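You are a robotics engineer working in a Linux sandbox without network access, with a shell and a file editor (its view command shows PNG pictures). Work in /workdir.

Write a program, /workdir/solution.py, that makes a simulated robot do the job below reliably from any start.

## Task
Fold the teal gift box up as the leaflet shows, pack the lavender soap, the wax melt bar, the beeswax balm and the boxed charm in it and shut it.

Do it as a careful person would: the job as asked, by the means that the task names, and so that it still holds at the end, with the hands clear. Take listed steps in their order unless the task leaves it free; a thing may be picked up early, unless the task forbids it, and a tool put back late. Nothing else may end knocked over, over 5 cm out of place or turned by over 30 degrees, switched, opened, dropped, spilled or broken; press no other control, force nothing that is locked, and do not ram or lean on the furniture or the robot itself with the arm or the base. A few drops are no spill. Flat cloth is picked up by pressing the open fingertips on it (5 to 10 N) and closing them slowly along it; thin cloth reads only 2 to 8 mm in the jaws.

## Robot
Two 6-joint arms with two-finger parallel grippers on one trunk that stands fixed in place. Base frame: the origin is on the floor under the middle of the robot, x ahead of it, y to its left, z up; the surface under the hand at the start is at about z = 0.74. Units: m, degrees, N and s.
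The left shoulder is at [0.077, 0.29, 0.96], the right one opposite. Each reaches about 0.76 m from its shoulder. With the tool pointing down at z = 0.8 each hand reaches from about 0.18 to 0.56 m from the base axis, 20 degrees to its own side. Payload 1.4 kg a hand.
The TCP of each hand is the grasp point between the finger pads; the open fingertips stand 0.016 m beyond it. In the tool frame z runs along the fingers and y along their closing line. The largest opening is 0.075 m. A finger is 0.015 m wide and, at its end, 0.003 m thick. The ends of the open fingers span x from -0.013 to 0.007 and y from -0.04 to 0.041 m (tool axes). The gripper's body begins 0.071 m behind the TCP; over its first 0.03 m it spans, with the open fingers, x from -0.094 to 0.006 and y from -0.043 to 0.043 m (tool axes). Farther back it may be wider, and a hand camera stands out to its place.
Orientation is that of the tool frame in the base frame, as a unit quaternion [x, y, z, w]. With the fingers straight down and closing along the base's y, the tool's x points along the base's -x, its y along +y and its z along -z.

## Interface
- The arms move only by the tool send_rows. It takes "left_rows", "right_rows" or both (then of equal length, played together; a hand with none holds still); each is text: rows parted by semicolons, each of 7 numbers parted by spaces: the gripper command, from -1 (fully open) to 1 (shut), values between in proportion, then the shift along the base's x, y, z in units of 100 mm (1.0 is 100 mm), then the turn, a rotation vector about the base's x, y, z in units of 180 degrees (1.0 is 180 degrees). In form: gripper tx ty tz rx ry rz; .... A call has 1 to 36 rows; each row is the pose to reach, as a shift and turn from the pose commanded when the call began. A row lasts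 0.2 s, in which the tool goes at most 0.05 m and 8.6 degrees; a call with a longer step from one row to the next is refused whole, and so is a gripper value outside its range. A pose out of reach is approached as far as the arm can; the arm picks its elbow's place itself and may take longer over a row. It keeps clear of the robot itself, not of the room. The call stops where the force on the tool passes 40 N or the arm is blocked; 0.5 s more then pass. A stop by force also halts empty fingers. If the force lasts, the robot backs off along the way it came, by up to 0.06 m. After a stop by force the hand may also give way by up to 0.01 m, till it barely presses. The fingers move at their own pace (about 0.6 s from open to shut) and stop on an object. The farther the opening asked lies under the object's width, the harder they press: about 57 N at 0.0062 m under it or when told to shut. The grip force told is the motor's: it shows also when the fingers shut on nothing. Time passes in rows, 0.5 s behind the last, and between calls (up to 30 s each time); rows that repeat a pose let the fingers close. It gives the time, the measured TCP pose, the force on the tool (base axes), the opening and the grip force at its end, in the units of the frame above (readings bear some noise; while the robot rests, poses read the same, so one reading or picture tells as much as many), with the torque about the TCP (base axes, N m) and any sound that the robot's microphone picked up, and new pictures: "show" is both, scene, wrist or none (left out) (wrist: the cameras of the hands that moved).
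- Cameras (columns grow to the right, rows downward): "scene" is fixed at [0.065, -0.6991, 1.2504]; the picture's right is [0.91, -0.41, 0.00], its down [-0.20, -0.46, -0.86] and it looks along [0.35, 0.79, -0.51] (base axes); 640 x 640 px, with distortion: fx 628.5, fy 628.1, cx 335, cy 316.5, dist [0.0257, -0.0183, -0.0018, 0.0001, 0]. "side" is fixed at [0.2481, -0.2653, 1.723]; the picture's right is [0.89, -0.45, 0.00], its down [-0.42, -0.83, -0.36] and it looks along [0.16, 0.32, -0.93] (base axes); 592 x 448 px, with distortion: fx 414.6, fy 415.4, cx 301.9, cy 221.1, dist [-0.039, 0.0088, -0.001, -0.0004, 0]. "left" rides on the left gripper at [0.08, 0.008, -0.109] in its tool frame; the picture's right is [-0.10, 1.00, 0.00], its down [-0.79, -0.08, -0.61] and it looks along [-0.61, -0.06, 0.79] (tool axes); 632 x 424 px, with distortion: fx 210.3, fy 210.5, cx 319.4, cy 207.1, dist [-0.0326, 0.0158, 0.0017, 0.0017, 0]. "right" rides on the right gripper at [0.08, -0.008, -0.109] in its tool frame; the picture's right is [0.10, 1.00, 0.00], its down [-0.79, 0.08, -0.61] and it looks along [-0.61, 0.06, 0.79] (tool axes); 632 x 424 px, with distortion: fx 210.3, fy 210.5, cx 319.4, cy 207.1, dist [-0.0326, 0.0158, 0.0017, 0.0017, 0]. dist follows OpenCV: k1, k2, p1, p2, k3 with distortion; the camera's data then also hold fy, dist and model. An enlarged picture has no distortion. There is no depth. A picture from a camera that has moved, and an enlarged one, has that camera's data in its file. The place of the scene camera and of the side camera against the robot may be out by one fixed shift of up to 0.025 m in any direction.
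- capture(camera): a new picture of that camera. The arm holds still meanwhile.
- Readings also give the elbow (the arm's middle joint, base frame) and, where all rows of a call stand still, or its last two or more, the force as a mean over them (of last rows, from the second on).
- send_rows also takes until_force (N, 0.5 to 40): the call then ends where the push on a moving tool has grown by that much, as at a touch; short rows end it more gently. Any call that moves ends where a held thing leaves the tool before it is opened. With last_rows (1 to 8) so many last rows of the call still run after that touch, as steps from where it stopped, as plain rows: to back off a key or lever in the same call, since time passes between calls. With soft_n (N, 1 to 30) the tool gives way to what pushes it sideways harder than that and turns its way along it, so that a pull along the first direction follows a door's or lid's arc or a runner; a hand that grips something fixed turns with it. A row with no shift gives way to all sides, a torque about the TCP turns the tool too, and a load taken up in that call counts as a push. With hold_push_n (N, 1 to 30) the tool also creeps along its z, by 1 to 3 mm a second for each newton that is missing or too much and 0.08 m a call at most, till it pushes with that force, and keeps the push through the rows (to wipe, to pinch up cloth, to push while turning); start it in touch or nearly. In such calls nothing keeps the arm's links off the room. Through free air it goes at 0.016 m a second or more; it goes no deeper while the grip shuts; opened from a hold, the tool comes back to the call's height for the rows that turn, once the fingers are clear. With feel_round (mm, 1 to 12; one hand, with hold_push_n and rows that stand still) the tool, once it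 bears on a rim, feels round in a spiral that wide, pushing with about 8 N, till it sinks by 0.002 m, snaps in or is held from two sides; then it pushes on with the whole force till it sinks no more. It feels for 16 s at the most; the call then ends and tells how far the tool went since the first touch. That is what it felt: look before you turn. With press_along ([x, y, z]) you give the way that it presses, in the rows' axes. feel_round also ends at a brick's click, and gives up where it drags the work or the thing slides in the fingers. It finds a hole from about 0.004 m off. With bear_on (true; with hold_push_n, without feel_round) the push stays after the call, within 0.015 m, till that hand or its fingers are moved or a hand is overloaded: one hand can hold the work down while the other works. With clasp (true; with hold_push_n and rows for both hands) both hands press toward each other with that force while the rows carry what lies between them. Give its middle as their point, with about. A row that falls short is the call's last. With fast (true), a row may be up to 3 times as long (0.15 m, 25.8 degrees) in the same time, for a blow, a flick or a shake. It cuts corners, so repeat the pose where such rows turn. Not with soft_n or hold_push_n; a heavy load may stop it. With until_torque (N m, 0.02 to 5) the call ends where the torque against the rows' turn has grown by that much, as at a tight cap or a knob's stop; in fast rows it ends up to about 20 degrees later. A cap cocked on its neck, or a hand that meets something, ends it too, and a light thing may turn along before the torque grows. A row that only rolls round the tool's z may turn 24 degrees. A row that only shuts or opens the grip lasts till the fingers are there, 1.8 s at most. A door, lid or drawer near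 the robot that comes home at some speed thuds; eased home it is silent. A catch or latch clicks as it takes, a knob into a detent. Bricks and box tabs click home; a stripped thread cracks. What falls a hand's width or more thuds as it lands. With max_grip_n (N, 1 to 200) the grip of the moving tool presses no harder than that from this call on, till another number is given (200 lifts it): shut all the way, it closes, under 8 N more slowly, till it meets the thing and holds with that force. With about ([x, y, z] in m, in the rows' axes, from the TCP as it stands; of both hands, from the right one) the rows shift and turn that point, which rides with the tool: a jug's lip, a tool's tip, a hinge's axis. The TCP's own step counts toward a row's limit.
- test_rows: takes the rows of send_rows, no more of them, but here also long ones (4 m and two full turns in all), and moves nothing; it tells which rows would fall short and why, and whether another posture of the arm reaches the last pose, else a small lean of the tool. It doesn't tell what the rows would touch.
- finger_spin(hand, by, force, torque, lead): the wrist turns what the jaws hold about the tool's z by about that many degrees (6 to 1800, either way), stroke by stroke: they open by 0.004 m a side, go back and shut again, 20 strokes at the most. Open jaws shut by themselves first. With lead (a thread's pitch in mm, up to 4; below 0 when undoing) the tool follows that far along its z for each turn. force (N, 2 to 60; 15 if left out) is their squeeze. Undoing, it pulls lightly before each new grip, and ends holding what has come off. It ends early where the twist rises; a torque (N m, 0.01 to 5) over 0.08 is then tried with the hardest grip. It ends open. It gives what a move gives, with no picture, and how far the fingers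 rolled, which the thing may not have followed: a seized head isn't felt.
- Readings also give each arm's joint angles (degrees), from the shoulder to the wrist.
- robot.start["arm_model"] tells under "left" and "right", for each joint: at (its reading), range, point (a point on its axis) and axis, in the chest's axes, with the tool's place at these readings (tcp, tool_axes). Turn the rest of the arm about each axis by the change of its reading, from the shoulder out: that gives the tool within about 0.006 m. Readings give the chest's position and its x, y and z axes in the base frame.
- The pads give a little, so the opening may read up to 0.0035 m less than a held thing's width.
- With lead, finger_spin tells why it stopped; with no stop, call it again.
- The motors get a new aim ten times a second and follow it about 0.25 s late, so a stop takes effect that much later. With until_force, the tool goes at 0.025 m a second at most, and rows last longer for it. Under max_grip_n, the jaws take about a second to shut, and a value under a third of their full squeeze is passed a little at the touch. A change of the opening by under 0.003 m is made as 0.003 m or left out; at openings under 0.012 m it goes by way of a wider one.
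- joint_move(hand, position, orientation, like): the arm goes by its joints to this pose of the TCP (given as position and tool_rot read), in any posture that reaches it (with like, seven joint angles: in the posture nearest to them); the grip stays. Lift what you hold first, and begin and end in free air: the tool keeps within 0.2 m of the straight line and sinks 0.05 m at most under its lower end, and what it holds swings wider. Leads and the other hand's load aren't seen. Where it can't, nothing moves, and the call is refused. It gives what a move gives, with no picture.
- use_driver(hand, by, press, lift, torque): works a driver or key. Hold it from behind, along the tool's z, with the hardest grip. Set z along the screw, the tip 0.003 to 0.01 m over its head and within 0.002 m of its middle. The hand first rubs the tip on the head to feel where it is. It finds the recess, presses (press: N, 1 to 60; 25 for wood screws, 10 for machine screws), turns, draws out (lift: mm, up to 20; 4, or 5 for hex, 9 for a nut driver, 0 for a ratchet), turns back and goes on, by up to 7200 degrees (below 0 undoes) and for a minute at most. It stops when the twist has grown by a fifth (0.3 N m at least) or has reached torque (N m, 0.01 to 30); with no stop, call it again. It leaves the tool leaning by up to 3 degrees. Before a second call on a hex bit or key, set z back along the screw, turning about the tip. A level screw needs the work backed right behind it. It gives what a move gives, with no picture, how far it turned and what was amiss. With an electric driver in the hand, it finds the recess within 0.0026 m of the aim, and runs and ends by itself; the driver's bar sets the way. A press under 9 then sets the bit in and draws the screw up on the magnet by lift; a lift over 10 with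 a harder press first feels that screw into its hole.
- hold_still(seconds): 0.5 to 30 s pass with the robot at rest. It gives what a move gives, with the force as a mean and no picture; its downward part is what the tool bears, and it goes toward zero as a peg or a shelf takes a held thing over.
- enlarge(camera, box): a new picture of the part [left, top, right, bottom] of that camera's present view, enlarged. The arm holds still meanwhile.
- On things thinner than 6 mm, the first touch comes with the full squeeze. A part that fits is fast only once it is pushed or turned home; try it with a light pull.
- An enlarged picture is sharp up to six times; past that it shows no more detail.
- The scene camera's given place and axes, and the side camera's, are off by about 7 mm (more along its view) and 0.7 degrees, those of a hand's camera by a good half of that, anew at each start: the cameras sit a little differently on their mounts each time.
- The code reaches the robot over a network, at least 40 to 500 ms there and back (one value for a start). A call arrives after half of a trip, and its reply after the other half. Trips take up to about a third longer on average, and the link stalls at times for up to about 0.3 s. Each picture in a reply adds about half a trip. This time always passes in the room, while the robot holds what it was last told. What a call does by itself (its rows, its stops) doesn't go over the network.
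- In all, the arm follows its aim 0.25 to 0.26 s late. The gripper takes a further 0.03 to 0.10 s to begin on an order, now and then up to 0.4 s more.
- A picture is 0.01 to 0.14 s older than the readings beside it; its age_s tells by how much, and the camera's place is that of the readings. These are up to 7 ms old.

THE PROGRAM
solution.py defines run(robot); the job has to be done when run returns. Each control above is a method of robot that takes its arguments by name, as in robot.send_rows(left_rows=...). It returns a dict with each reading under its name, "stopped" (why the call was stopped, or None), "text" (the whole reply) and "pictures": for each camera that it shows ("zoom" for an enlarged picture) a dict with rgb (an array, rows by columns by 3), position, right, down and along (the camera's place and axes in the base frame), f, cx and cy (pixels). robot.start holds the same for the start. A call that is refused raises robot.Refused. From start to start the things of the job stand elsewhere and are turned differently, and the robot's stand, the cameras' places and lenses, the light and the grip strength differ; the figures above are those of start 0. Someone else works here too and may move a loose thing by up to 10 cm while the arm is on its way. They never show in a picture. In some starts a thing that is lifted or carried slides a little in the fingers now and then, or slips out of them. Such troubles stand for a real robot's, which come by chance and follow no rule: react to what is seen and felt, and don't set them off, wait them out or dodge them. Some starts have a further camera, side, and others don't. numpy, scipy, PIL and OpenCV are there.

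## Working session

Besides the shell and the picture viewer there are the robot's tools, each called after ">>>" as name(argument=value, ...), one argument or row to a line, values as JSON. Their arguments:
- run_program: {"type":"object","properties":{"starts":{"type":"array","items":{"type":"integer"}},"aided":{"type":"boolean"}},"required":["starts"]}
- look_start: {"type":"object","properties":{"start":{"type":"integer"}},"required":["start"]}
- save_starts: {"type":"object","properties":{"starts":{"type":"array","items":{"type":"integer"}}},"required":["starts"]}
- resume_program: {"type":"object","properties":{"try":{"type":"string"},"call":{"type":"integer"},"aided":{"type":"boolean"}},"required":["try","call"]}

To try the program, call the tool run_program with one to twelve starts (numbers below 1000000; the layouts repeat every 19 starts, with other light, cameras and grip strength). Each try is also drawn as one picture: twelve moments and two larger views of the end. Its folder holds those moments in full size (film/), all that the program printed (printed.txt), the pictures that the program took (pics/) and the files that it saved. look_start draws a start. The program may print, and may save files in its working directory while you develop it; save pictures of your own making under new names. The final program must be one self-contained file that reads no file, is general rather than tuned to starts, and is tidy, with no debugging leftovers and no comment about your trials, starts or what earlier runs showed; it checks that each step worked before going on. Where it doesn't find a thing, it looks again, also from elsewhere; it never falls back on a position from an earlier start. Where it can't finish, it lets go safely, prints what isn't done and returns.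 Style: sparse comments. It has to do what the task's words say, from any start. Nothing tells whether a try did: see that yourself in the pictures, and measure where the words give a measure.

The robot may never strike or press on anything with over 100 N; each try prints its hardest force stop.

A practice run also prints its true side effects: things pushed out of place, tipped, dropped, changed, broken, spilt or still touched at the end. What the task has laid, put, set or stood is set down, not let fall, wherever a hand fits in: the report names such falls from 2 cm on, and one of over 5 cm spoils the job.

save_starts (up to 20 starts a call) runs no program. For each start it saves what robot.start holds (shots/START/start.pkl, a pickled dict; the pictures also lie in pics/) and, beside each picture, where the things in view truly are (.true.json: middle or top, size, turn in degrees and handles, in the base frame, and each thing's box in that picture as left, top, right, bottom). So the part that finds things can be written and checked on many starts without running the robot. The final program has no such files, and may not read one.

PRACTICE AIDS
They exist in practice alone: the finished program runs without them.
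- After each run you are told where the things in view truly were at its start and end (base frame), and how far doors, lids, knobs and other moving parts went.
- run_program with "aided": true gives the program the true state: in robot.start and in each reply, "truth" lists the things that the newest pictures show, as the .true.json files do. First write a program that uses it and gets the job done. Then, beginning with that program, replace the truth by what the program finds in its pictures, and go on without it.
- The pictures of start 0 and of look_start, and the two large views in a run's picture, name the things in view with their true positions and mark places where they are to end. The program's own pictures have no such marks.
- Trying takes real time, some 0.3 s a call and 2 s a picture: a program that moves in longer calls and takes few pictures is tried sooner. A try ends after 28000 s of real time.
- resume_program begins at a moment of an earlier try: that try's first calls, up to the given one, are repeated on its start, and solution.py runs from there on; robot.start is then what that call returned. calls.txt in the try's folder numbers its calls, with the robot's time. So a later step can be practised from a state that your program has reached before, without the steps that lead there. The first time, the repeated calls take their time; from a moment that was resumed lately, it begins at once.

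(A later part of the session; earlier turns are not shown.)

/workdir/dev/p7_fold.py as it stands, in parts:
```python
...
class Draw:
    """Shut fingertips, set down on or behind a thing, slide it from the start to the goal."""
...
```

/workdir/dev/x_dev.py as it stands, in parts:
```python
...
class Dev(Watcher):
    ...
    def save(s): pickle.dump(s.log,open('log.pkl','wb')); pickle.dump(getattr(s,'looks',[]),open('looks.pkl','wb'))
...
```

>>> run_program(
  starts=[111,112,113,114,115,116,117,118,119,120],
  aided=false,
)

```text
start 111: the program ran to its end; ended at 1120 s after 589 calls; force stops 0; side effects: none; picture: runs/091_start111/film.png
truly, at the start (base frame, m): teal gift box middle [0.451, 0.058, 0.741], turned -82.0 degrees; lavender soap middle [0.328, 0.288, 0.749], turned -68.0 degrees; teal gift box inside top [0.452, 0.058, 0.743], turned -82.0 degrees; wax melt bar middle [0.422, 0.271, 0.748], turned 2.0 degrees; beeswax balm middle [0.467, -0.134, 0.749], turned 49.0 degrees; boxed charm middle [0.282, -0.126, 0.748], turned -81.0 degrees; teal gift box right front ear middle [0.366, -0.069, 0.741], turned to -0.0 degrees (shut 90.0, open 0.0); teal gift box inner wall middle [0.301, 0.037, 0.741], turned to 0.0 degrees (shut 90.0, open 0.0); teal gift box wall top middle [0.327, 0.04, 0.741], turned to -0.0 degrees (shut 90.0, open 0.0); teal gift box front wall middle [0.352, 0.044, 0.741], turned to -0.0 degrees (shut 90.0, open 0.0); teal gift box right side middle [0.467, -0.055, 0.741], turned to 0.0 degrees (shut 90.0, open 0.0); teal gift box left front ear middle [0.334, 0.156, 0.741], turned to -0.0 degrees (shut 90.0, open 0.0); teal gift box left side middle [0.435, 0.171, 0.741], turned to 0.0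 degrees (shut 90.0, open 0.0); teal gift box right back ear middle [0.564, -0.041, 0.741], turned to 0.0 degrees (shut 90.0, open 0.0); teal gift box left back ear middle [0.532, 0.184, 0.741], turned to 0.0 degrees (shut 90.0, open 0.0); teal gift box back wall middle [0.549, 0.072, 0.741], turned to -0.0 degrees (shut 90.0, open 0.0)
truly, at the end (base frame, m): teal gift box middle [0.389, 0.021, 0.741], turned -179.0 degrees; lavender soap middle [0.35, -0.003, 0.752], turned 2.0 degrees; teal gift box inside top [0.389, 0.019, 0.743], turned -179.0 degrees; wax melt bar middle [0.419, 0.055, 0.751], turned 1.0 degrees; beeswax balm middle [0.425, -0.007, 0.752], turned 70.0 degrees; boxed charm middle [0.344, 0.053, 0.751], turned 1.0 degrees; teal gift box wall top middle [0.387, 0.094, 0.787], turned to 80.2 degrees (shut 90.0, open 0.0); teal gift box right front ear middle [0.325, 0.093, 0.764], turned to 89.6 degrees (shut 90.0, open 0.0); teal gift box front wall middle [0.387, 0.098, 0.764], turned to 89.4 degrees (shut 90.0, open 0.0); teal gift box inner wall middle [0.387, 0.09, 0.766], turned to 98.7 degrees (shut 90.0, open 0.0); teal gift box lid flap middle [0.388, 0.086, 0.768], turned to 86.7 degrees (shut 90.0, open 0.0); teal gift box left front ear middle [0.45, 0.095, 0.764], turned to 89.6 degrees (shut 90.0, open 0.0); teal gift box right back ear middle [0.324, -0.054, 0.764], turned to 89.4 degrees (shut 90.0, open 0.0); teal gift box back wall middle [0.39, -0.057, 0.764], turned to 87.2 degrees (shut 90.0, open 0.0); teal gift box lid middle [0.389, 0.014, 0.786], turned to 92.8 degrees (shut 90.0, open 0.0); teal gift box right side middle [0.297, 0.019, 0.764], turned to 90.2 degrees (shut 90.0, open 0.0)
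truly, parts that move: teal gift box right front ear turns from 90 (shut) to 0 (open) degrees: -0 at the start, -72.7 to 136.9 on the way, 89.6 at the end; teal gift box inner wall turns from 90 (shut) to 0 (open) degrees: 0 at the start, 0 to 111.4 on the way, 98.7 at the end; teal gift box wall top turns from 90 (shut) to 0 (open) degrees: -0 at the start, -0 to 97.3 on the way, 80.2 at the end; teal gift box front wall turns from 90 (shut) to 0 (open) degrees: -0 at the start, -0.1 to 90.6 on the way, 89.4 at the end; teal gift box right side turns from 90 (shut) to 0 (open) degrees: 0 at the start, 0 to 158.9 on the way, 90.2 at the end; teal gift box left front ear turns from 90 (shut) to 0 (open) degrees: -0 at the start, -73.9 to 145.9 on the way, 89.6 at the end; teal gift box left side turns from 90 (shut) to 0 (open) degrees: 0 at the start, 0 to 159.3 on the way, 90.2 at the end; teal gift box right back ear turns from 90 (shut) to 0 (open) degrees: 0 at the start, -72.7 to 156.9 on the way, 89.4 at the end

start 112: the program ran to its end; ended at 1236 s after 569 calls; force stops 0; side effects: none; picture: runs/091_start112/film.png
truly, at the start (base frame, m): teal gift box middle [0.385, -0.099, 0.741], turned -98.0 degrees; lavender soap middle [0.408, 0.215, 0.749], turned 133.0 degrees; teal gift box inside top [0.386, -0.099, 0.743], turned -98.0 degrees; wax melt bar middle [0.526, 0.164, 0.748], turned -101.0 degrees; beeswax balm middle [0.377, -0.405, 0.749], turned 98.0 degrees; boxed charm middle [0.496, -0.374, 0.748], turned 131.0 degrees; teal gift box right side middle [0.368, -0.212, 0.741], turned to 0.0 degrees (shut 90.0, open 0.0); teal gift box left front ear middle [0.3, 0.028, 0.741], turned to -0.0 degrees (shut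 90.0, open 0.0); teal gift box right back ear middle [0.466, -0.226, 0.741], turned to 0.0 degrees (shut 90.0, open 0.0); teal gift box right front ear middle [0.268, -0.197, 0.741], turned to -0.0 degrees (shut 90.0, open 0.0); teal gift box left side middle [0.401, 0.014, 0.741], turned to 0.0 degrees (shut 90.0, open 0.0); teal gift box inner wall middle [0.235, -0.077, 0.741], turned to 0.0 degrees (shut 90.0, open 0.0); teal gift box wall top middle [0.261, -0.081, 0.741], turned to -0.0 degrees (shut 90.0, open 0.0); teal gift box front wall middle [0.286, -0.085, 0.741], turned to -0.0 degrees (shut 90.0, open 0.0); teal gift box right lid wing middle [0.564, -0.23, 0.741], turned to 0.0 degrees (shut 90.0, open 0.0); teal gift box back wall middle [0.483, -0.113, 0.741], turned to -0.0 degrees (shut 90.0, open 0.0)
truly, at the end (base frame, m): teal gift box middle [0.384, 0.021, 0.741], turned -179.0 degrees; lavender soap middle [0.351, -0.004, 0.752], turned -179.0 degrees; teal gift box inside top [0.384, 0.019, 0.743], turned -179.0 degrees; wax melt bar middle [0.414, 0.054, 0.751], turned -179.0 degrees; beeswax balm middle [0.424, -0.005, 0.752], turned 98.0 degrees; boxed charm middle [0.34, 0.05, 0.751], turned -179.0 degrees; teal gift box wall top middle [0.383, 0.094, 0.787], turned to 80.0 degrees (shut 90.0, open 0.0); teal gift box right front ear middle [0.32, 0.094, 0.764], turned to 89.6 degrees (shut 90.0, open 0.0); teal gift box front wall middle [0.383, 0.098, 0.764], turned to 89.5 degrees (shut 90.0, open 0.0); teal gift box inner wall middle [0.383, 0.091, 0.766], turned to 98.9 degrees (shut 90.0, open 0.0); teal gift box lid flap middle [0.383, 0.086, 0.768], turned to 86.7 degrees (shut 90.0, open 0.0); teal gift box left front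 ear middle [0.446, 0.095, 0.764], turned to 89.6 degrees (shut 90.0, open 0.0); teal gift box right back ear middle [0.318, -0.053, 0.764], turned to 89.4 degrees (shut 90.0, open 0.0); teal gift box back wall middle [0.384, -0.057, 0.764], turned to 87.3 degrees (shut 90.0, open 0.0); teal gift box left back ear middle [0.45, -0.052, 0.764], turned to 89.4 degrees (shut 90.0, open 0.0); teal gift box lid middle [0.384, 0.014, 0.786], turned to 92.8 degrees (shut 90.0, open 0.0)
truly, parts that move: teal gift box right side turns from 90 (shut) to 0 (open) degrees: 0 at the start, 0 to 159.3 on the way, 90.2 at the end; teal gift box left front ear turns from 90 (shut) to 0 (open) degrees: -0 at the start, -74.8 to 143.3 on the way, 89.6 at the end; teal gift box right back ear turns from 90 (shut) to 0 (open) degrees: 0 at the start, -73.9 to 156.5 on the way, 89.4 at the end; teal gift box right front ear turns from 90 (shut) to 0 (open) degrees: -0 at the start, -74 to 140 on the way, 89.6 at the end; teal gift box left side turns from 90 (shut) to 0 (open) degrees: 0 at the start, 0 to 159.5 on the way, 90.2 at the end; teal gift box inner wall turns from 90 (shut) to 0 (open) degrees: 0 at the start, -0.1 to 100.4 on the way, 98.9 at the end; teal gift box wall top turns from 90 (shut) to 0 (open) degrees: -0 at the start, -0 to 97.6 on the way, 80 at the end; teal gift box front wall turns from 90 (shut) to 0 (open) degrees: -0 at the start, -0 to 90.6 on the way, 89.5 at the end

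start 113: the program ran to its end; ended at 1289 s after 584 calls; force stops 0; side effects: none; picture: runs/091_start113/film.png
truly, at the start (base frame, m): teal gift box middle [0.355, -0.111, 0.741], turned -101.0 degrees; lavender soap middle [0.336, 0.12, 0.749], turned 60.0 degrees; teal gift box inside top [0.357, -0.112, 0.743], turned -101.0 degrees; wax melt bar middle [0.526, 0.078, 0.748], turned -99.0 degrees; beeswax balm middle [0.238, -0.351, 0.749], turned -151.0 degrees; boxed charm middle [0.493, -0.354, 0.748], turned 60.0 degrees; teal gift box left front ear middle [0.277, 0.02, 0.741], turned to -0.0 degrees (shut 90.0, open 0.0); teal gift box right side middle [0.333, -0.223, 0.741], turned to 0.0 degrees (shut 90.0, open 0.0); teal gift box left side middle [0.377, 0.001, 0.741], turned to 0.0 degrees (shut 90.0, open 0.0); teal gift box front wall middle [0.257, -0.092, 0.741], turned to -0.0 degrees (shut 90.0, open 0.0); teal gift box wall top middle [0.232, -0.087, 0.741], turned to -0.0 degrees (shut 90.0, open 0.0); teal gift box right back ear middle [0.43, -0.242, 0.741], turned to 0.0 degrees (shut 90.0, open 0.0); teal gift box inner wall middle [0.207, -0.082, 0.741], turned to 0.0 degrees (shut 90.0, open 0.0); teal gift box right front ear middle [0.233, -0.203, 0.741], turned to -0.0 degrees (shut 90.0, open 0.0); teal gift box left back ear middle [0.474, -0.019, 0.741], turned to 0.0 degrees (shut 90.0, open 0.0); teal gift box right lid wing middle [0.527, -0.251, 0.741], turned to 0.0 degrees (shut 90.0, open 0.0)
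truly, at the end (base frame, m): teal gift box middle [0.378, 0.023, 0.741], turned -180.0 degrees; wax melt bar middle [0.407, 0.053, 0.751], turned 0.0 degrees; beeswax balm middle [0.42, -0.003, 0.752], turned -150.0 degrees; teal gift box wall top middle [0.378, 0.096, 0.787], turned to 79.5 degrees (shut 90.0, open 0.0); teal gift box right front ear middle [0.315, 0.096, 0.764], turned to 89.6 degrees (shut 90.0, open 0.0); teal gift box front wall middle [0.378, 0.1, 0.764], turned to 89.5 degrees (shut 90.0, open 0.0); teal gift box inner wall middle [0.378, 0.093, 0.766], turned to 99.4 degrees (shut 90.0, open 0.0); teal gift box lid flap middle [0.378, 0.088, 0.768], turned to 86.8 degrees (shut 90.0, open 0.0); teal gift box left front ear middle [0.441, 0.096, 0.764], turned to 89.6 degrees (shut 90.0, open 0.0); teal gift box right back ear middle [0.313, -0.051, 0.764], turned to 89.4 degrees (shut 90.0, open 0.0); teal gift box back wall middle [0.379, -0.055, 0.764], turned to 87.2 degrees (shut 90.0, open 0.0); teal gift box left back ear middle [0.445, -0.05, 0.764], turned to 89.4 degrees (shut 90.0, open 0.0); teal gift box lid middle [0.378, 0.016, 0.786], turned to 92.8 degrees (shut 90.0, open 0.0); teal gift box right lid wing middle [0.295, 0.018, 0.77], turned to 100.9 degrees (shut 90.0, open 0.0); teal gift box right side middle [0.287, 0.023, 0.764], turned to 90.2 degrees (shut 90.0, open 0.0); teal gift box left lid wing middle [0.462, 0.019, 0.77], turned to 100.7 degrees (shut 90.0, open 0.0)
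truly, parts that move: teal gift box left front ear turns from 90 (shut) to 0 (open) degrees: -0 at the start, -73.4 to 139.3 on the way, 89.6 at the end; teal gift box right side turns from 90 (shut) to 0 (open) degrees: 0 at the start, 0 to 159.5 on the way, 90.2 at the end; teal gift box left side turns from 90 (shut) to 0 (open) degrees: 0 at the start, 0 to 159.1 on the way, 90.2 at the end; teal gift box front wall turns from 90 (shut) to 0 (open) degrees: -0 at the start, -0 to 90.6 on the way, 89.5 at the end; teal gift box wall top turns from 90 (shut) to 0 (open) degrees: -0 at the start, -0 to 96.9 on the way, 79.5 at the end; teal gift box right back ear turns from 90 (shut) to 0 (open) degrees: 0 at the start, -74.5 to 159.7 on the way, 89.4 at the end; teal gift box inner wall turns from 90 (shut) to 0 (open) degrees: 0 at the start, 0 to 100.9 on the way, 99.4 at the end; teal gift box right front ear turns from 90 (shut) to 0 (open) degrees: -0 at the start, -74.6 to 144.7 on the way, 89.6 at the end

start 114: the program ran to its end; ended at 1241 s after 635 calls; force stops 0; side effects: none; picture: runs/091_start114/film.png
truly, at the start (base frame, m): teal gift box middle [0.317, 0.004, 0.741], turned -65.0 degrees; lavender soap middle [0.261, 0.251, 0.749], turned -127.0 degrees; teal gift box inside top [0.319, 0.005, 0.743], turned -65.0 degrees; wax melt bar middle [0.441, 0.378, 0.748], turned -127.0 degrees; beeswax balm middle [0.372, -0.203, 0.749], turned 160.0 degrees; boxed charm middle [0.341, -0.312, 0.748], turned 166.0 degrees; teal gift box right side middle [0.366, -0.099, 0.741], turned to 0.0 degrees (shut 90.0, open 0.0); teal gift box right front ear middle [0.274, -0.142, 0.741], turned to -0.0 degrees (shut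 90.0, open 0.0); teal gift box front wall middle [0.228, -0.038, 0.741], turned to -0.0 degrees (shut 90.0, open 0.0); teal gift box wall top middle [0.204, -0.049, 0.741], turned to -0.0 degrees (shut 90.0, open 0.0); teal gift box inner wall middle [0.181, -0.06, 0.741], turned to -0.0 degrees (shut 90.0, open 0.0); teal gift box right back ear middle [0.455, -0.056, 0.741], turned to 0.0 degrees (shut 90.0, open 0.0); teal gift box back wall middle [0.407, 0.047, 0.741], turned to -0.0 degrees (shut 90.0, open 0.0); teal gift box left side middle [0.268, 0.108, 0.741], turned to 0.0 degrees (shut 90.0, open 0.0); teal gift box left back ear middle [0.358, 0.15, 0.741], turned to 0.0 degrees (shut 90.0, open 0.0); teal gift box left front ear middle [0.176, 0.064, 0.741], turned to -0.0 degrees (shut 90.0, open 0.0)
truly, at the end (base frame, m): teal gift box middle [0.378, 0.025, 0.741], turned 179.0 degrees; lavender soap middle [0.338, 0.001, 0.752], turned 180.0 degrees; teal gift box inside top [0.378, 0.023, 0.743], turned 179.0 degrees; beeswax balm middle [0.42, -0.003, 0.752], turned 160.0 degrees; boxed charm middle [0.335, 0.055, 0.751], turned 180.0 degrees; teal gift box wall top middle [0.379, 0.099, 0.787], turned to 81.6 degrees (shut 90.0, open 0.0); teal gift box right front ear middle [0.316, 0.099, 0.764], turned to 89.6 degrees (shut 90.0, open 0.0); teal gift box front wall middle [0.379, 0.102, 0.764], turned to 89.4 degrees (shut 90.0, open 0.0); teal gift box inner wall middle [0.379, 0.095, 0.765], turned to 97.4 degrees (shut 90.0, open 0.0); teal gift box lid flap middle [0.379, 0.09, 0.769], turned to 86.9 degrees (shut 90.0, open 0.0); teal gift box left front ear middle [0.442, 0.098, 0.764], turned to 89.6 degrees (shut 90.0, open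 0.0); teal gift box back wall middle [0.378, -0.053, 0.764], turned to 87.2 degrees (shut 90.0, open 0.0); teal gift box right back ear middle [0.312, -0.048, 0.764], turned to 89.4 degrees (shut 90.0, open 0.0); teal gift box lid middle [0.378, 0.018, 0.787], turned to 92.6 degrees (shut 90.0, open 0.0); teal gift box right lid wing middle [0.295, 0.022, 0.77], turned to 101.6 degrees (shut 90.0, open 0.0); teal gift box right side middle [0.287, 0.026, 0.764], turned to 90.1 degrees (shut 90.0, open 0.0)
truly, parts that move: teal gift box right side turns from 90 (shut) to 0 (open) degrees: 0 at the start, 0 to 159.9 on the way, 90.1 at the end; teal gift box right front ear turns from 90 (shut) to 0 (open) degrees: -0 at the start, -75.9 to 136.4 on the way, 89.6 at the end; teal gift box front wall turns from 90 (shut) to 0 (open) degrees: -0 at the start, -0 to 90.6 on the way, 89.4 at the end; teal gift box wall top turns from 90 (shut) to 0 (open) degrees: -0 at the start, -0 to 97.5 on the way, 81.6 at the end; teal gift box inner wall turns from 90 (shut) to 0 (open) degrees: -0 at the start, -0 to 101 on the way, 97.4 at the end; teal gift box right back ear turns from 90 (shut) to 0 (open) degrees: 0 at the start, -75.9 to 154.2 on the way, 89.4 at the end; teal gift box back wall turns from 90 (shut) to 0 (open) degrees: -0 at the start, -0.8 to 90.6 on the way, 87.2 at the end; teal gift box left side turns from 90 (shut) to 0 (open) degrees: 0 at the start, 0 to 159.7 on the way, 90.1 at the end
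Mishap: the fingers have missed an item

start 115: the program ran to its end; ended at 1400 s after 703 calls; force stops 0; side effects: none; picture: runs/091_start115/film.png
truly, at the start (base frame, m): teal gift box middle [0.321, 0.095, 0.741], turned -108.0 degrees; lavender soap middle [0.514, 0.29, 0.749], turned 64.0 degrees; teal gift box inside top [0.323, 0.095, 0.743], turned -108.0 degrees; wax melt bar middle [0.379, 0.326, 0.748], turned -154.0 degrees; beeswax balm middle [0.261, -0.265, 0.749], turned -57.0 degrees; boxed charm middle [0.303, -0.178, 0.748], turned -28.0 degrees; teal gift box front wall middle [0.227, 0.126, 0.741], turned to -0.0 degrees (shut 90.0, open 0.0); teal gift box left side middle [0.357, 0.204, 0.741], turned to 0.0 degrees (shut 90.0, open 0.0); teal gift box left front ear middle [0.261, 0.235, 0.741], turned to -0.0 degrees (shut 90.0, open 0.0); teal gift box wall top middle [0.203, 0.135, 0.741], turned to -0.0 degrees (shut 90.0, open 0.0); teal gift box inner wall middle [0.179, 0.143, 0.741], turned to 0.0 degrees (shut 90.0, open 0.0); teal gift box right side middle [0.286, -0.013, 0.741], turned to 0.0 degrees (shut 90.0, open 0.0); teal gift box back wall middle [0.416, 0.064, 0.741], turned to -0.0 degrees (shut 90.0, open 0.0); teal gift box left back ear middle [0.451, 0.172, 0.741], turned to 0.0 degrees (shut 90.0, open 0.0); teal gift box right front ear middle [0.189, 0.019, 0.741], turned to -0.0 degrees (shut 90.0, open 0.0); teal gift box right back ear middle [0.379, -0.044, 0.741], turned to 0.0 degrees (shut 90.0, open 0.0)
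truly, at the end (base frame, m): teal gift box middle [0.386, 0.022, 0.741], turned 180.0 degrees; lavender soap middle [0.347, -0.002, 0.752], turned 1.0 degrees; teal gift box inside top [0.386, 0.02, 0.743], turned 180.0 degrees; wax melt bar middle [0.414, 0.055, 0.751], turned -180.0 degrees; beeswax balm middle [0.427, -0.005, 0.752], turned -148.0 degrees; boxed charm middle [0.343, 0.05, 0.751], turned 0.0 degrees; teal gift box wall top middle [0.386, 0.095, 0.787], turned to 81.5 degrees (shut 90.0, open 0.0); teal gift box right front ear middle [0.323, 0.095, 0.764], turned to 89.6 degrees (shut 90.0, open 0.0); teal gift box front wall middle [0.386, 0.099, 0.764], turned to 89.4 degrees (shut 90.0, open 0.0); teal gift box inner wall middle [0.386, 0.092, 0.765], turned to 97.5 degrees (shut 90.0, open 0.0); teal gift box lid flap middle [0.386, 0.087, 0.768], turned to 86.8 degrees (shut 90.0, open 0.0); teal gift box left front ear middle [0.449, 0.095, 0.764], turned to 89.6 degrees (shut 90.0, open 0.0); teal gift box right back ear middle [0.32, -0.051, 0.764], turned to 89.4 degrees (shut 90.0, open 0.0); teal gift box back wall middle [0.386, -0.056, 0.764], turned to 87.2 degrees (shut 90.0, open 0.0); teal gift box lid middle [0.386, 0.015, 0.786], turned to 92.7 degrees (shut 90.0, open 0.0); teal gift box right side middle [0.294, 0.022, 0.764], turned to 90.3 degrees (shut 90.0, open 0.0)
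truly, parts that move: teal gift box front wall turns from 90 (shut) to 0 (open) degrees: -0 at the start, -0 to 90.6 on the way, 89.4 at the end; teal gift box left side turns from 90 (shut) to 0 (open) degrees: 0 at the start, 0 to 160.1 on the way, 90.2 at the end; teal gift box left front ear turns from 90 (shut) to 0 (open) degrees: -0 at the start, -76.7 to 138.9 on the way, 89.6 at the end; teal gift box wall top turns from 90 (shut) to 0 (open) degrees: -0 at the start, -0 to 97.5 on the way, 81.5 at the end; teal gift box inner wall turns from 90 (shut) to 0 (open) degrees: 0 at the start, 0 to 103.3 on the way, 97.5 at the end; teal gift box right side turns from 90 (shut) to 0 (open) degrees: 0 at the start, 0 to 159.5 on the way, 90.3 at the end; teal gift box back wall turns from 90 (shut) to 0 (open) degrees: -0 at the start, -0.9 to 90.6 on the way, 87.2 at the end; teal gift box left back ear turns from 90 (shut) to 0 (open) degrees: 0 at the start, -76.6 to 151 on the way, 89.4 at the end
Mishap: the right lid wing has not stayed folded
Mishap: the right lid wing has not stayed folded
Mishap: stopped in row 1 (right hand): the held thing left the tool; the commanded pose is now the measured one

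start 116: the program ran to its end; ended at 1326 s after 652 calls; force stops 0; side effects: none; picture: runs/091_start116/film.png
truly, at the start (base frame, m): teal gift box middle [0.392, -0.037, 0.741], turned 110.0 degrees; lavender soap middle [0.286, 0.209, 0.749], turned 164.0 degrees; teal gift box inside top [0.39, -0.038, 0.743], turned 110.0 degrees; wax melt bar middle [0.603, 0.116, 0.748], turned -96.0 degrees; beeswax balm middle [0.43, -0.444, 0.749], turned -173.0 degrees; boxed charm middle [0.622, -0.157, 0.748], turned 121.0 degrees; teal gift box right side middle [0.353, 0.07, 0.741], turned to 0.0 degrees (shut 90.0, open 0.0); teal gift box right back ear middle [0.261, 0.036, 0.741], turned to 0.0 degrees (shut 90.0, open 0.0); teal gift box left back ear middle [0.338, -0.178, 0.741], turned to 0.0 degrees (shut 90.0, open 0.0); teal gift box right front ear middle [0.449, 0.105, 0.741], turned to -0.0 degrees (shut 90.0, open 0.0); teal gift box back wall middle [0.299, -0.071, 0.741], turned to -0.0 degrees (shut 90.0, open 0.0); teal gift box left lid wing middle [0.243, -0.202, 0.741], turned to 0.0 degrees (shut 90.0, open 0.0); teal gift box lid middle [0.21, -0.103, 0.741], turned to -0.0 degrees (shut 90.0, open 0.0); teal gift box left side middle [0.431, -0.144, 0.741], turned to 0.0 degrees (shut 90.0, open 0.0); teal gift box right lid wing middle [0.172, -0.006, 0.741], turned to 0.0 degrees (shut 90.0, open 0.0); teal gift box front wall middle [0.485, -0.003, 0.741], turned to -0.0 degrees (shut 90.0, open 0.0)
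truly, at the end (base frame, m): teal gift box middle [0.385, 0.035, 0.741], turned 177.0 degrees; lavender soap middle [0.344, 0.011, 0.752], turned 179.0 degrees; teal gift box inside top [0.385, 0.034, 0.743], turned 177.0 degrees; wax melt bar middle [0.412, 0.065, 0.751], turned 177.0 degrees; beeswax balm middle [0.424, 0.006, 0.752], turned -175.0 degrees; boxed charm middle [0.342, 0.064, 0.751], turned 177.0 degrees; teal gift box wall top middle [0.389, 0.109, 0.787], turned to 79.1 degrees (shut 90.0, open 0.0); teal gift box right front ear middle [0.326, 0.112, 0.764], turned to 89.6 degrees (shut 90.0, open 0.0); teal gift box front wall middle [0.389, 0.112, 0.764], turned to 89.5 degrees (shut 90.0, open 0.0); teal gift box inner wall middle [0.389, 0.105, 0.766], turned to 99.8 degrees (shut 90.0, open 0.0); teal gift box lid flap middle [0.388, 0.101, 0.768], turned to 86.7 degrees (shut 90.0, open 0.0); teal gift box left front ear middle [0.451, 0.105, 0.764], turned to 89.6 degrees (shut 90.0, open 0.0); teal gift box back wall middle [0.381, -0.042, 0.764], turned to 87.2 degrees (shut 90.0, open 0.0); teal gift box right back ear middle [0.315, -0.035, 0.764], turned to 89.4 degrees (shut 90.0, open 0.0); teal gift box right side middle [0.294, 0.04, 0.764], turned to 90.3 degrees (shut 90.0, open 0.0); teal gift box right lid wing middle [0.301, 0.035, 0.769], turned to 99.9 degrees (shut 90.0, open 0.0)
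truly, parts that move: teal gift box right side turns from 90 (shut) to 0 (open) degrees: 0 at the start, 0 to 160 on the way, 90.3 at the end; teal gift box right back ear turns from 90 (shut) to 0 (open) degrees: 0 at the start, -76.4 to 149.4 on the way, 89.4 at the end; teal gift box left back ear turns from 90 (shut) to 0 (open) degrees: 0 at the start, -76.3 to 151.6 on the way, 89.4 at the end; teal gift box right front ear turns from 90 (shut) to 0 (open) degrees: -0 at the start, -76.4 to 140 on the way, 89.6 at the end; teal gift box back wall turns from 90 (shut) to 0 (open) degrees: -0 at the start, -1 to 90.6 on the way, 87.2 at the end; teal gift box left lid wing turns from 90 (shut) to 0 (open) degrees: 0 at the start, 0 to 172 on the way, 100.3 at the end; teal gift box lid turns from 90 (shut) to 0 (open) degrees: -0 at the start, -0.6 to 92.9 on the way, 92.9 at the end; teal gift box left side turns from 90 (shut) to 0 (open) degrees: 0 at the start, 0 to 160 on the way, 90.3 at the end
Mishap: the finger has slipped off the card

start 117: the program ran to its end; ended at 1335 s after 641 calls; force stops 0; side effects: none; picture: runs/091_start117/film.png
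truly, at the start (base frame, m): teal gift box middle [0.512, 0.178, 0.741], turned 81.0 degrees; lavender soap middle [0.413, 0.386, 0.749], turned 7.0 degrees; teal gift box inside top [0.51, 0.178, 0.743], turned 81.0 degrees; wax melt bar middle [0.531, 0.382, 0.748], turned -126.0 degrees; beeswax balm middle [0.708, 0.029, 0.749], turned 81.0 degrees; boxed charm middle [0.396, -0.087, 0.748], turned -54.0 degrees; teal gift box right lid wing middle [0.334, 0.31, 0.741], turned to 0.0 degrees (shut 90.0, open 0.0); teal gift box right back ear middle [0.432, 0.306, 0.741], turned to 0.0 degrees (shut 90.0, open 0.0); teal gift box lid flap middle [0.233, 0.22, 0.741], turned to -0.0 degrees (shut 90.0, open 0.0)
truly, at the end (base frame, m): teal gift box middle [0.38, 0.017, 0.741], turned -179.0 degrees; lavender soap middle [0.343, -0.008, 0.752], turned 2.0 degrees; teal gift box inside top [0.38, 0.015, 0.743], turned -179.0 degrees; wax melt bar middle [0.413, 0.052, 0.751], turned -179.0 degrees; beeswax balm middle [0.418, -0.009, 0.752], turned 80.0 degrees; boxed charm middle [0.334, 0.044, 0.751], turned 1.0 degrees; teal gift box wall top middle [0.379, 0.091, 0.787], turned to 79.8 degrees (shut 90.0, open 0.0); teal gift box right front ear middle [0.316, 0.09, 0.764], turned to 89.6 degrees (shut 90.0, open 0.0); teal gift box front wall middle [0.379, 0.094, 0.764], turned to 89.5 degrees (shut 90.0, open 0.0); teal gift box inner wall middle [0.379, 0.087, 0.766], turned to 99.2 degrees (shut 90.0, open 0.0); teal gift box lid flap middle [0.379, 0.082, 0.768], turned to 86.7 degrees (shut 90.0, open 0.0); teal gift box left front ear middle [0.442, 0.091, 0.764], turned to 89.6 degrees (shut 90.0, open 0.0); teal gift box right back ear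 middle [0.315, -0.057, 0.764], turned to 89.4 degrees (shut 90.0, open 0.0); teal gift box back wall middle [0.381, -0.061, 0.764], turned to 87.2 degrees (shut 90.0, open 0.0); teal gift box left back ear middle [0.447, -0.055, 0.764], turned to 89.4 degrees (shut 90.0, open 0.0); teal gift box lid middle [0.38, 0.01, 0.786], turned to 92.8 degrees (shut 90.0, open 0.0)
truly, parts that move: teal gift box right lid wing turns from 90 (shut) to 0 (open) degrees: 0 at the start, 0 to 172 on the way, 99.8 at the end; teal gift box right back ear turns from 90 (shut) to 0 (open) degrees: 0 at the start, -73.4 to 167.1 on the way, 89.4 at the end; teal gift box lid flap turns from 90 (shut) to 0 (open) degrees: -0 at the start, -0 to 105 on the way, 86.7 at the end; teal gift box left lid wing turns from 90 (shut) to 0 (open) degrees: 0 at the start, 0 to 172 on the way, 100.9 at the end; teal gift box lid turns from 90 (shut) to 0 (open) degrees: -0 at the start, -0.7 to 92.8 on the way, 92.8 at the end; teal gift box left back ear turns from 90 (shut) to 0 (open) degrees: 0 at the start, -74.4 to 167.5 on the way, 89.4 at the end; teal gift box back wall turns from 90 (shut) to 0 (open) degrees: -0 at the start, -1.3 to 90.8 on the way, 87.2 at the end; teal gift box left side turns from 90 (shut) to 0 (open) degrees: 0 at the start, 0 to 159.4 on the way, 90.1 at the end

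start 118: the program ran to its end; ended at 1451 s after 597 calls; force stops 0; side effects: none; picture: runs/091_start118/film.png
truly, at the start (base frame, m): teal gift box middle [0.482, 0.142, 0.741], turned -80.0 degrees; lavender soap middle [0.374, 0.319, 0.749], turned -54.0 degrees; teal gift box inside top [0.483, 0.142, 0.743], turned -80.0 degrees; wax melt bar middle [0.449, 0.444, 0.748], turned 8.0 degrees; beeswax balm middle [0.573, -0.12, 0.749], turned -119.0 degrees; boxed charm middle [0.439, -0.072, 0.748], turned 48.0 degrees; teal gift box left front ear middle [0.362, 0.236, 0.741], turned to -0.0 degrees (shut 90.0, open 0.0); teal gift box left side middle [0.462, 0.254, 0.741], turned to 0.0 degrees (shut 90.0, open 0.0); teal gift box wall top middle [0.358, 0.12, 0.741], turned to -0.0 degrees (shut 90.0, open 0.0); teal gift box inner wall middle [0.333, 0.116, 0.741], turned to 0.0 degrees (shut 90.0, open 0.0); teal gift box front wall middle [0.384, 0.124, 0.741], turned to -0.0 degrees (shut 90.0, open 0.0); teal gift box left back ear middle [0.559, 0.271, 0.741], turned to 0.0 degrees (shut 90.0, open 0.0); teal gift box right front ear middle [0.401, 0.012, 0.741], turned to -0.0 degrees (shut 90.0, open 0.0); teal gift box back wall middle [0.579, 0.159, 0.741], turned to -0.0 degrees (shut 90.0, open 0.0); teal gift box right side middle [0.501, 0.029, 0.741], turned to 0.0 degrees (shut 90.0, open 0.0); teal gift box left lid wing middle [0.657, 0.278, 0.741], turned to 0.0 degrees (shut 90.0, open 0.0)
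truly, at the end (base frame, m): teal gift box middle [0.378, 0.016, 0.741], turned -180.0 degrees; lavender soap middle [0.338, -0.009, 0.752], turned 1.0 degrees; teal gift box inside top [0.378, 0.014, 0.743], turned -180.0 degrees; wax melt bar middle [0.407, 0.047, 0.751], turned 0.0 degrees; beeswax balm middle [0.417, -0.01, 0.752], turned -120.0 degrees; boxed charm middle [0.335, 0.044, 0.751], turned 1.0 degrees; teal gift box wall top middle [0.378, 0.089, 0.787], turned to 81.1 degrees (shut 90.0, open 0.0); teal gift box front wall middle [0.378, 0.093, 0.764], turned to 89.4 degrees (shut 90.0, open 0.0); teal gift box right front ear middle [0.315, 0.089, 0.764], turned to 89.6 degrees (shut 90.0, open 0.0); teal gift box inner wall middle [0.378, 0.086, 0.765], turned to 97.8 degrees (shut 90.0, open 0.0); teal gift box lid flap middle [0.378, 0.081, 0.766], turned to 86.1 degrees (shut 90.0, open 0.0); teal gift box left front ear middle [0.44, 0.09, 0.764], turned to 89.6 degrees (shut 90.0, open 0.0); teal gift box right back ear middle [0.313, -0.058, 0.764], turned to 89.4 degrees (shut 90.0, open 0.0); teal gift box back wall middle [0.379, -0.062, 0.764], turned to 87.3 degrees (shut 90.0, open 0.0); teal gift box left back ear middle [0.445, -0.057, 0.764], turned to 89.4 degrees (shut 90.0, open 0.0); teal gift box lid middle [0.378, 0.009, 0.785], turned to 93.6 degrees (shut 90.0, open 0.0)
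truly, parts that move: teal gift box left front ear turns from 90 (shut) to 0 (open) degrees: -0 at the start, -74.8 to 141.7 on the way, 89.6 at the end; teal gift box left side turns from 90 (shut) to 0 (open) degrees: 0 at the start, 0 to 159.5 on the way, 90.1 at the end; teal gift box wall top turns from 90 (shut) to 0 (open) degrees: -0 at the start, -0 to 97.2 on the way, 81.1 at the end; teal gift box inner wall turns from 90 (shut) to 0 (open) degrees: 0 at the start, 0 to 106.2 on the way, 97.8 at the end; teal gift box front wall turns from 90 (shut) to 0 (open) degrees: -0 at the start, -0 to 90.6 on the way, 89.4 at the end; teal gift box left back ear turns from 90 (shut) to 0 (open) degrees: 0 at the start, -74.8 to 156.7 on the way, 89.4 at the end; teal gift box right front ear turns from 90 (shut) to 0 (open) degrees: -0 at the start, -73.3 to 140.1 on the way, 89.6 at the end; teal gift box back wall turns from 90 (shut) to 0 (open) degrees: -0 at the start, -1.3 to 90.6 on the way, 87.3 at the end

start 119: the program ran to its end; ended at 1487 s after 677 calls; force stops 0; side effects: none; picture: runs/091_start119/film.png
truly, at the start (base frame, m): teal gift box middle [0.455, 0.135, 0.741], turned 160.0 degrees; lavender soap middle [0.278, 0.155, 0.749], turned 156.0 degrees; teal gift box inside top [0.454, 0.134, 0.743], turned 160.0 degrees; wax melt bar middle [0.326, 0.434, 0.748], turned -28.0 degrees; beeswax balm middle [0.262, -0.348, 0.749], turned -55.0 degrees; boxed charm middle [0.308, -0.193, 0.748], turned 180.0 degrees; teal gift box lid flap middle [0.358, -0.131, 0.741], turned to 0.0 degrees (shut 90.0, open 0.0); teal gift box lid middle [0.389, -0.046, 0.741], turned to 0.0 degrees (shut 90.0, open 0.0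); teal gift box right lid wing middle [0.29, -0.014, 0.741], turned to 0.0 degrees (shut 90.0, open 0.0); teal gift box left lid wing middle [0.486, -0.084, 0.741], turned to 0.0 degrees (shut 90.0, open 0.0); teal gift box back wall middle [0.421, 0.042, 0.741], turned to -0.0 degrees (shut 90.0, open 0.0); teal gift box right back ear middle [0.314, 0.081, 0.741], turned to 0.0 degrees (shut 90.0, open 0.0); teal gift box right side middle [0.347, 0.174, 0.741], turned to 0.0 degrees (shut 90.0, open 0.0); teal gift box right front ear middle [0.382, 0.27, 0.741], turned to -0.0 degrees (shut 90.0, open 0.0); teal gift box left back ear middle [0.528, 0.004, 0.741], turned to 0.0 degrees (shut 90.0, open 0.0); teal gift box front wall middle [0.489, 0.229, 0.741], turned to -0.0 degrees (shut 90.0, open 0.0)
truly, at the end (base frame, m): teal gift box middle [0.381, 0.012, 0.741], turned 179.0 degrees; lavender soap middle [0.341, -0.016, 0.752], turned -1.0 degrees; teal gift box inside top [0.381, 0.011, 0.743], turned 179.0 degrees; wax melt bar middle [0.412, 0.043, 0.751], turned -1.0 degrees; beeswax balm middle [0.42, -0.015, 0.752], turned -136.0 degrees; boxed charm middle [0.338, 0.042, 0.751], turned 179.0 degrees; teal gift box wall top middle [0.382, 0.086, 0.787], turned to 80.0 degrees (shut 90.0, open 0.0); teal gift box right front ear middle [0.319, 0.087, 0.764], turned to 89.6 degrees (shut 90.0, open 0.0); teal gift box front wall middle [0.383, 0.089, 0.764], turned to 89.5 degrees (shut 90.0, open 0.0); teal gift box inner wall middle [0.382, 0.082, 0.766], turned to 99.0 degrees (shut 90.0, open 0.0); teal gift box lid flap middle [0.382, 0.078, 0.769], turned to 86.9 degrees (shut 90.0, open 0.0); teal gift box left front ear middle [0.445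, 0.084, 0.764], turned to 89.6 degrees (shut 90.0, open 0.0); teal gift box back wall middle [0.379, -0.065, 0.764], turned to 87.2 degrees (shut 90.0, open 0.0); teal gift box right back ear middle [0.313, -0.06, 0.764], turned to 89.4 degrees (shut 90.0, open 0.0); teal gift box left back ear middle [0.445, -0.063, 0.764], turned to 89.4 degrees (shut 90.0, open 0.0); teal gift box lid middle [0.38, 0.005, 0.787], turned to 92.6 degrees (shut 90.0, open 0.0)
truly, parts that move: teal gift box lid flap turns from 90 (shut) to 0 (open) degrees: 0 at the start, 0 to 108.3 on the way, 86.9 at the end; teal gift box lid turns from 90 (shut) to 0 (open) degrees: 0 at the start, -1.5 to 92.6 on the way, 92.6 at the end; teal gift box right lid wing turns from 90 (shut) to 0 (open) degrees: 0 at the start, 0 to 172 on the way, 100.2 at the end; teal gift box left lid wing turns from 90 (shut) to 0 (open) degrees: 0 at the start, 0 to 172 on the way, 101.2 at the end; teal gift box back wall turns from 90 (shut) to 0 (open) degrees: -0 at the start, -1.5 to 90.6 on the way, 87.2 at the end; teal gift box right back ear turns from 90 (shut) to 0 (open) degrees: 0 at the start, -73.9 to 147.3 on the way, 89.4 at the end; teal gift box right side turns from 90 (shut) to 0 (open) degrees: 0 at the start, 0 to 159.3 on the way, 89.9 at the end; teal gift box right front ear turns from 90 (shut) to 0 (open) degrees: -0 at the start, -74 to 142.1 on the way, 89.6 at the end

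start 120: the program ran to its end; ended at 1192 s after 597 calls; force stops 0; side effects: none; picture: runs/091_start120/film.png
truly, at the start (base frame, m): teal gift box middle [0.386, -0.015, 0.741], turned -100.0 degrees; lavender soap middle [0.34, 0.211, 0.749], turned -44.0 degrees; teal gift box inside top [0.388, -0.015, 0.743], turned -100.0 degrees; wax melt bar middle [0.445, 0.23, 0.748], turned -3.0 degrees; beeswax balm middle [0.358, -0.214, 0.749], turned -13.0 degrees; boxed charm middle [0.567, -0.224, 0.748], turned -34.0 degrees; teal gift box left front ear middle [0.305, 0.115, 0.741], turned to -0.0 degrees (shut 90.0, open 0.0); teal gift box left side middle [0.406, 0.098, 0.741], turned to 0.0 degrees (shut 90.0, open 0.0); teal gift box front wall middle [0.288, 0.002, 0.741], turned to -0.0 degrees (shut 90.0, open 0.0); teal gift box wall top middle [0.263, 0.006, 0.741], turned to -0.0 degrees (shut 90.0, open 0.0); teal gift box right front ear middle [0.267, -0.11, 0.741], turned to -0.0 degrees (shut 90.0, open 0.0); teal gift box inner wall middle [0.238, 0.011, 0.741], turned to -0.0 degrees (shut 90.0, open 0.0); teal gift box right side middle [0.367, -0.127, 0.741], turned to 0.0 degrees (shut 90.0, open 0.0); teal gift box left back ear middle [0.503, 0.081, 0.741], turned to 0.0 degrees (shut 90.0, open 0.0); teal gift box right back ear middle [0.464, -0.144, 0.741], turned to 0.0 degrees (shut 90.0, open 0.0); teal gift box back wall middle [0.484, -0.032, 0.741], turned to -0.0 degrees (shut 90.0, open 0.0)
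truly, at the end (base frame, m): teal gift box middle [0.379, 0.019, 0.741], turned 179.0 degrees; lavender soap middle [0.339, -0.006, 0.752], turned -1.0 degrees; teal gift box inside top [0.379, 0.017, 0.743], turned 179.0 degrees; wax melt bar middle [0.411, 0.049, 0.751], turned -1.0 degrees; beeswax balm middle [0.418, -0.01, 0.752], turned -14.0 degrees; boxed charm middle [0.336, 0.047, 0.751], turned -1.0 degrees; teal gift box wall top middle [0.38, 0.092, 0.787], turned to 79.8 degrees (shut 90.0, open 0.0); teal gift box right front ear middle [0.317, 0.093, 0.764], turned to 89.6 degrees (shut 90.0, open 0.0); teal gift box front wall middle [0.38, 0.096, 0.764], turned to 89.5 degrees (shut 90.0, open 0.0); teal gift box inner wall middle [0.38, 0.089, 0.766], turned to 99.2 degrees (shut 90.0, open 0.0); teal gift box lid flap middle [0.38, 0.084, 0.769], turned to 87.0 degrees (shut 90.0, open 0.0); teal gift box left front ear middle [0.443, 0.091, 0.764], turned to 89.6 degrees (shut 90.0, open 0.0); teal gift box back wall middle [0.378, -0.059, 0.764], turned to 87.3 degrees (shut 90.0, open 0.0); teal gift box right back ear middle [0.312, -0.053, 0.764], turned to 90.5 degrees (shut 90.0, open 0.0); teal gift box left back ear middle [0.444, -0.055, 0.764], turned to 90.5 degrees (shut 90.0, open 0.0); teal gift box lid middle [0.379, 0.012, 0.787], turned to 92.5 degrees (shut 90.0, open 0.0)
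truly, parts that move: teal gift box left front ear turns from 90 (shut) to 0 (open) degrees: -0 at the start, -76.3 to 139.9 on the way, 89.6 at the end; teal gift box left side turns from 90 (shut) to 0 (open) degrees: 0 at the start, 0 to 160 on the way, 90.3 at the end; teal gift box front wall turns from 90 (shut) to 0 (open) degrees: -0 at the start, -0 to 90.6 on the way, 89.5 at the end; teal gift box wall top turns from 90 (shut) to 0 (open) degrees: -0 at the start, -0 to 96.7 on the way, 79.8 at the end; teal gift box right front ear turns from 90 (shut) to 0 (open) degrees: -0 at the start, -75.3 to 137.9 on the way, 89.6 at the end; teal gift box inner wall turns from 90 (shut) to 0 (open) degrees: -0 at the start, -0 to 110.7 on the way, 99.2 at the end; teal gift box right side turns from 90 (shut) to 0 (open) degrees: 0 at the start, 0 to 159.7 on the way, 90.3 at the end; teal gift box left back ear turns from 90 (shut) to 0 (open) degrees: 0 at the start, -76.2 to 160.4 on the way, 90.5 at the end
```

```bash
cd /workdir; for d in runs/091_start*; do echo "$d: $(cat $d/printed.txt | tr '\n' '|' | cut -c1-400)"; done; ls runs/091_start113; ls runs/091_start113/film; ls runs/091_start113/pics | tail -4
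```

```text
runs/091_start111: 
runs/091_start112: 
runs/091_start113: 
runs/091_start114: Mishap: the fingers have missed an item|
runs/091_start115: Mishap: the right lid wing has not stayed folded|Mishap: the right lid wing has not stayed folded|Mishap: stopped in row 1 (right hand): the held thing left the tool; the commanded pose is now the measured one|
runs/091_start116: Mishap: the finger has slipped off the card|
runs/091_start117: 
runs/091_start118: 
runs/091_start119: 
runs/091_start120: 
calls.txt
film
film.png
pics
printed.txt
solution.py
00_0s.png
01_37s.png
02_93s.png
03_142s.png
04_208s.png
05_293s.png
06_456s.png
07_629s.png
08_780s.png
09_913s.png
10_1128s.png
11_1289s.png
639_left.json
639_left.png
642_right.json
642_right.png
```

View /workdir/runs/091_start113/film.png

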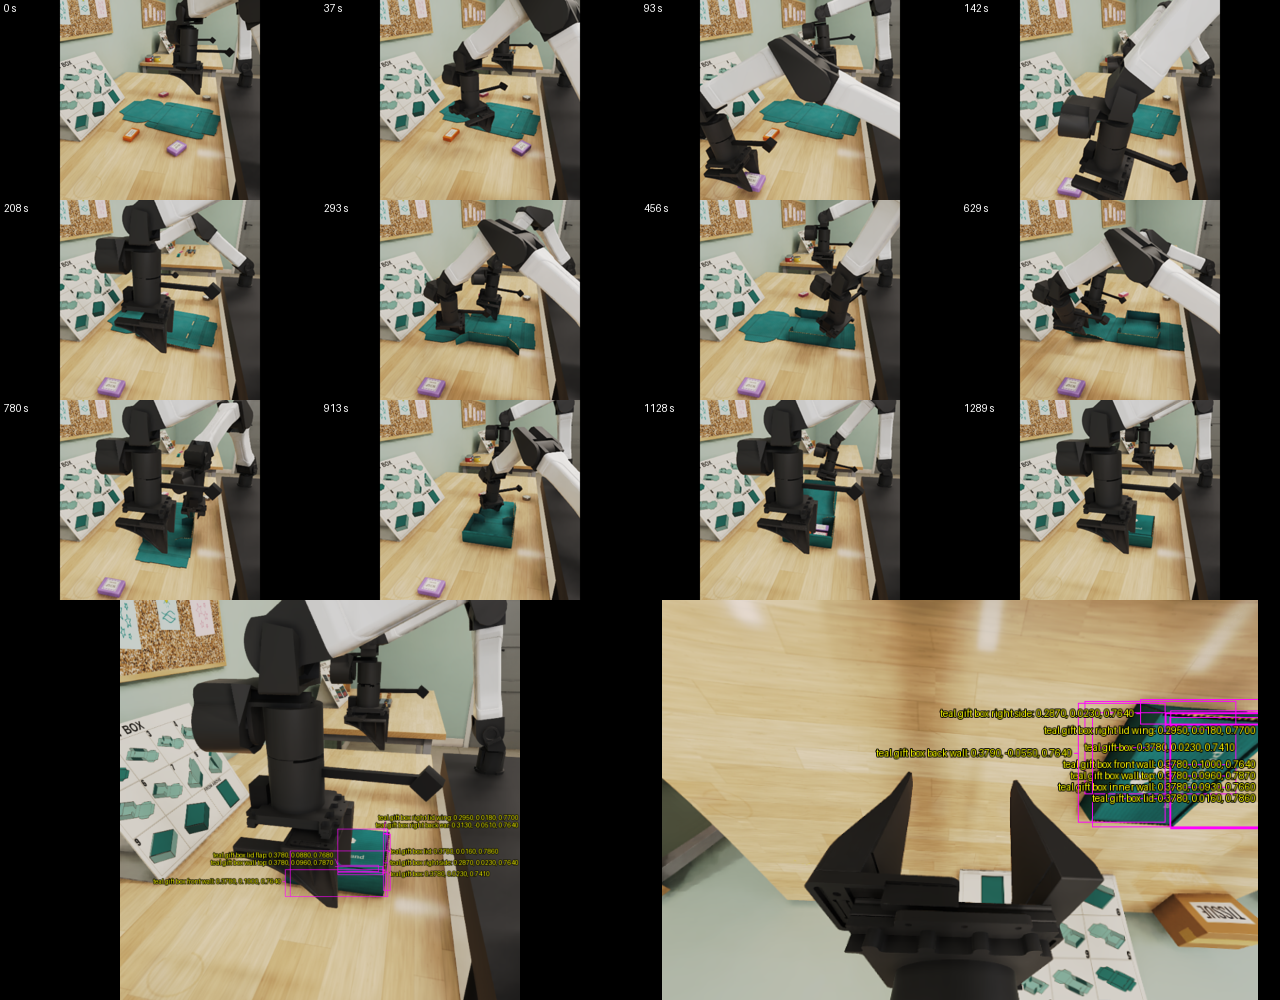

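```bash
cd /workdir; sed -n 1,3p runs/091_start113/calls.txt | cut -c1-200; grep -n "def pack\|def shut\|def run\|def check\|def packed\|def census\|def verify" solution.py; sed -n '/^def run/,$p' solution.py; sed -n '/^def persist/,/^def run/p' solution.py | head -80
```

```text
1 1.8 s send_rows
2 3.5 s send_rows
3 5.0 s send_rows
433:    def check_reach(self, hand, text):
2123:def pack(rig):
2174:def shut_lid(rig):
2272:def run(robot):
def run(robot):
    rig = Watcher(robot)
    for number, (_, action, folds) in enumerate(STEPS):
        if not persist(rig, action, folds):
            print('Not done:', ', '.join(step[0] for step in STEPS[number:]))
            return
def persist(rig, action, folds):
    """Tries a step until it has worked; after each mishap the hands let go and look afresh."""
    for attempt in range(8):
        rig.whim = attempt > 1
        try:
            if attempt and rig.box:
                study(rig, folds)
            action(rig)
            return True
        except Trouble as trouble:
            print(f'Mishap: {trouble}')
            let_go(rig)
    return False


def run(robot):
```

```bash
cd /workdir; cat > /tmp/last.py <<'EOF'
import sys,glob,os
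from PIL import Image, ImageDraw
runs=sys.argv[1:]
W,H=316,212
n=8
im=Image.new('RGB',(W*4,H*2*len(runs)))
for r,run in enumerate(runs):
    ps=sorted(glob.glob(f'/workdir/runs/{run}/pics/*.png'),key=lambda p:int(os.path.basename(p).split('_')[0]))
    sel=ps[-22:-6:2]
    for i,p in enumerate(sel):
        t=Image.open(p).convert('RGB').resize((W,H)); ImageDraw.Draw(t).text((3,3),run[-3:]+' '+os.path.basename(p),fill=(255,0,0))
        im.paste(t,((i%4)*W,(2*r+i//4)*H))
im.save('/tmp/m.png')
EOF
python3 /tmp/last.py 091_start113 091_start114
```

```text
(no output)
```

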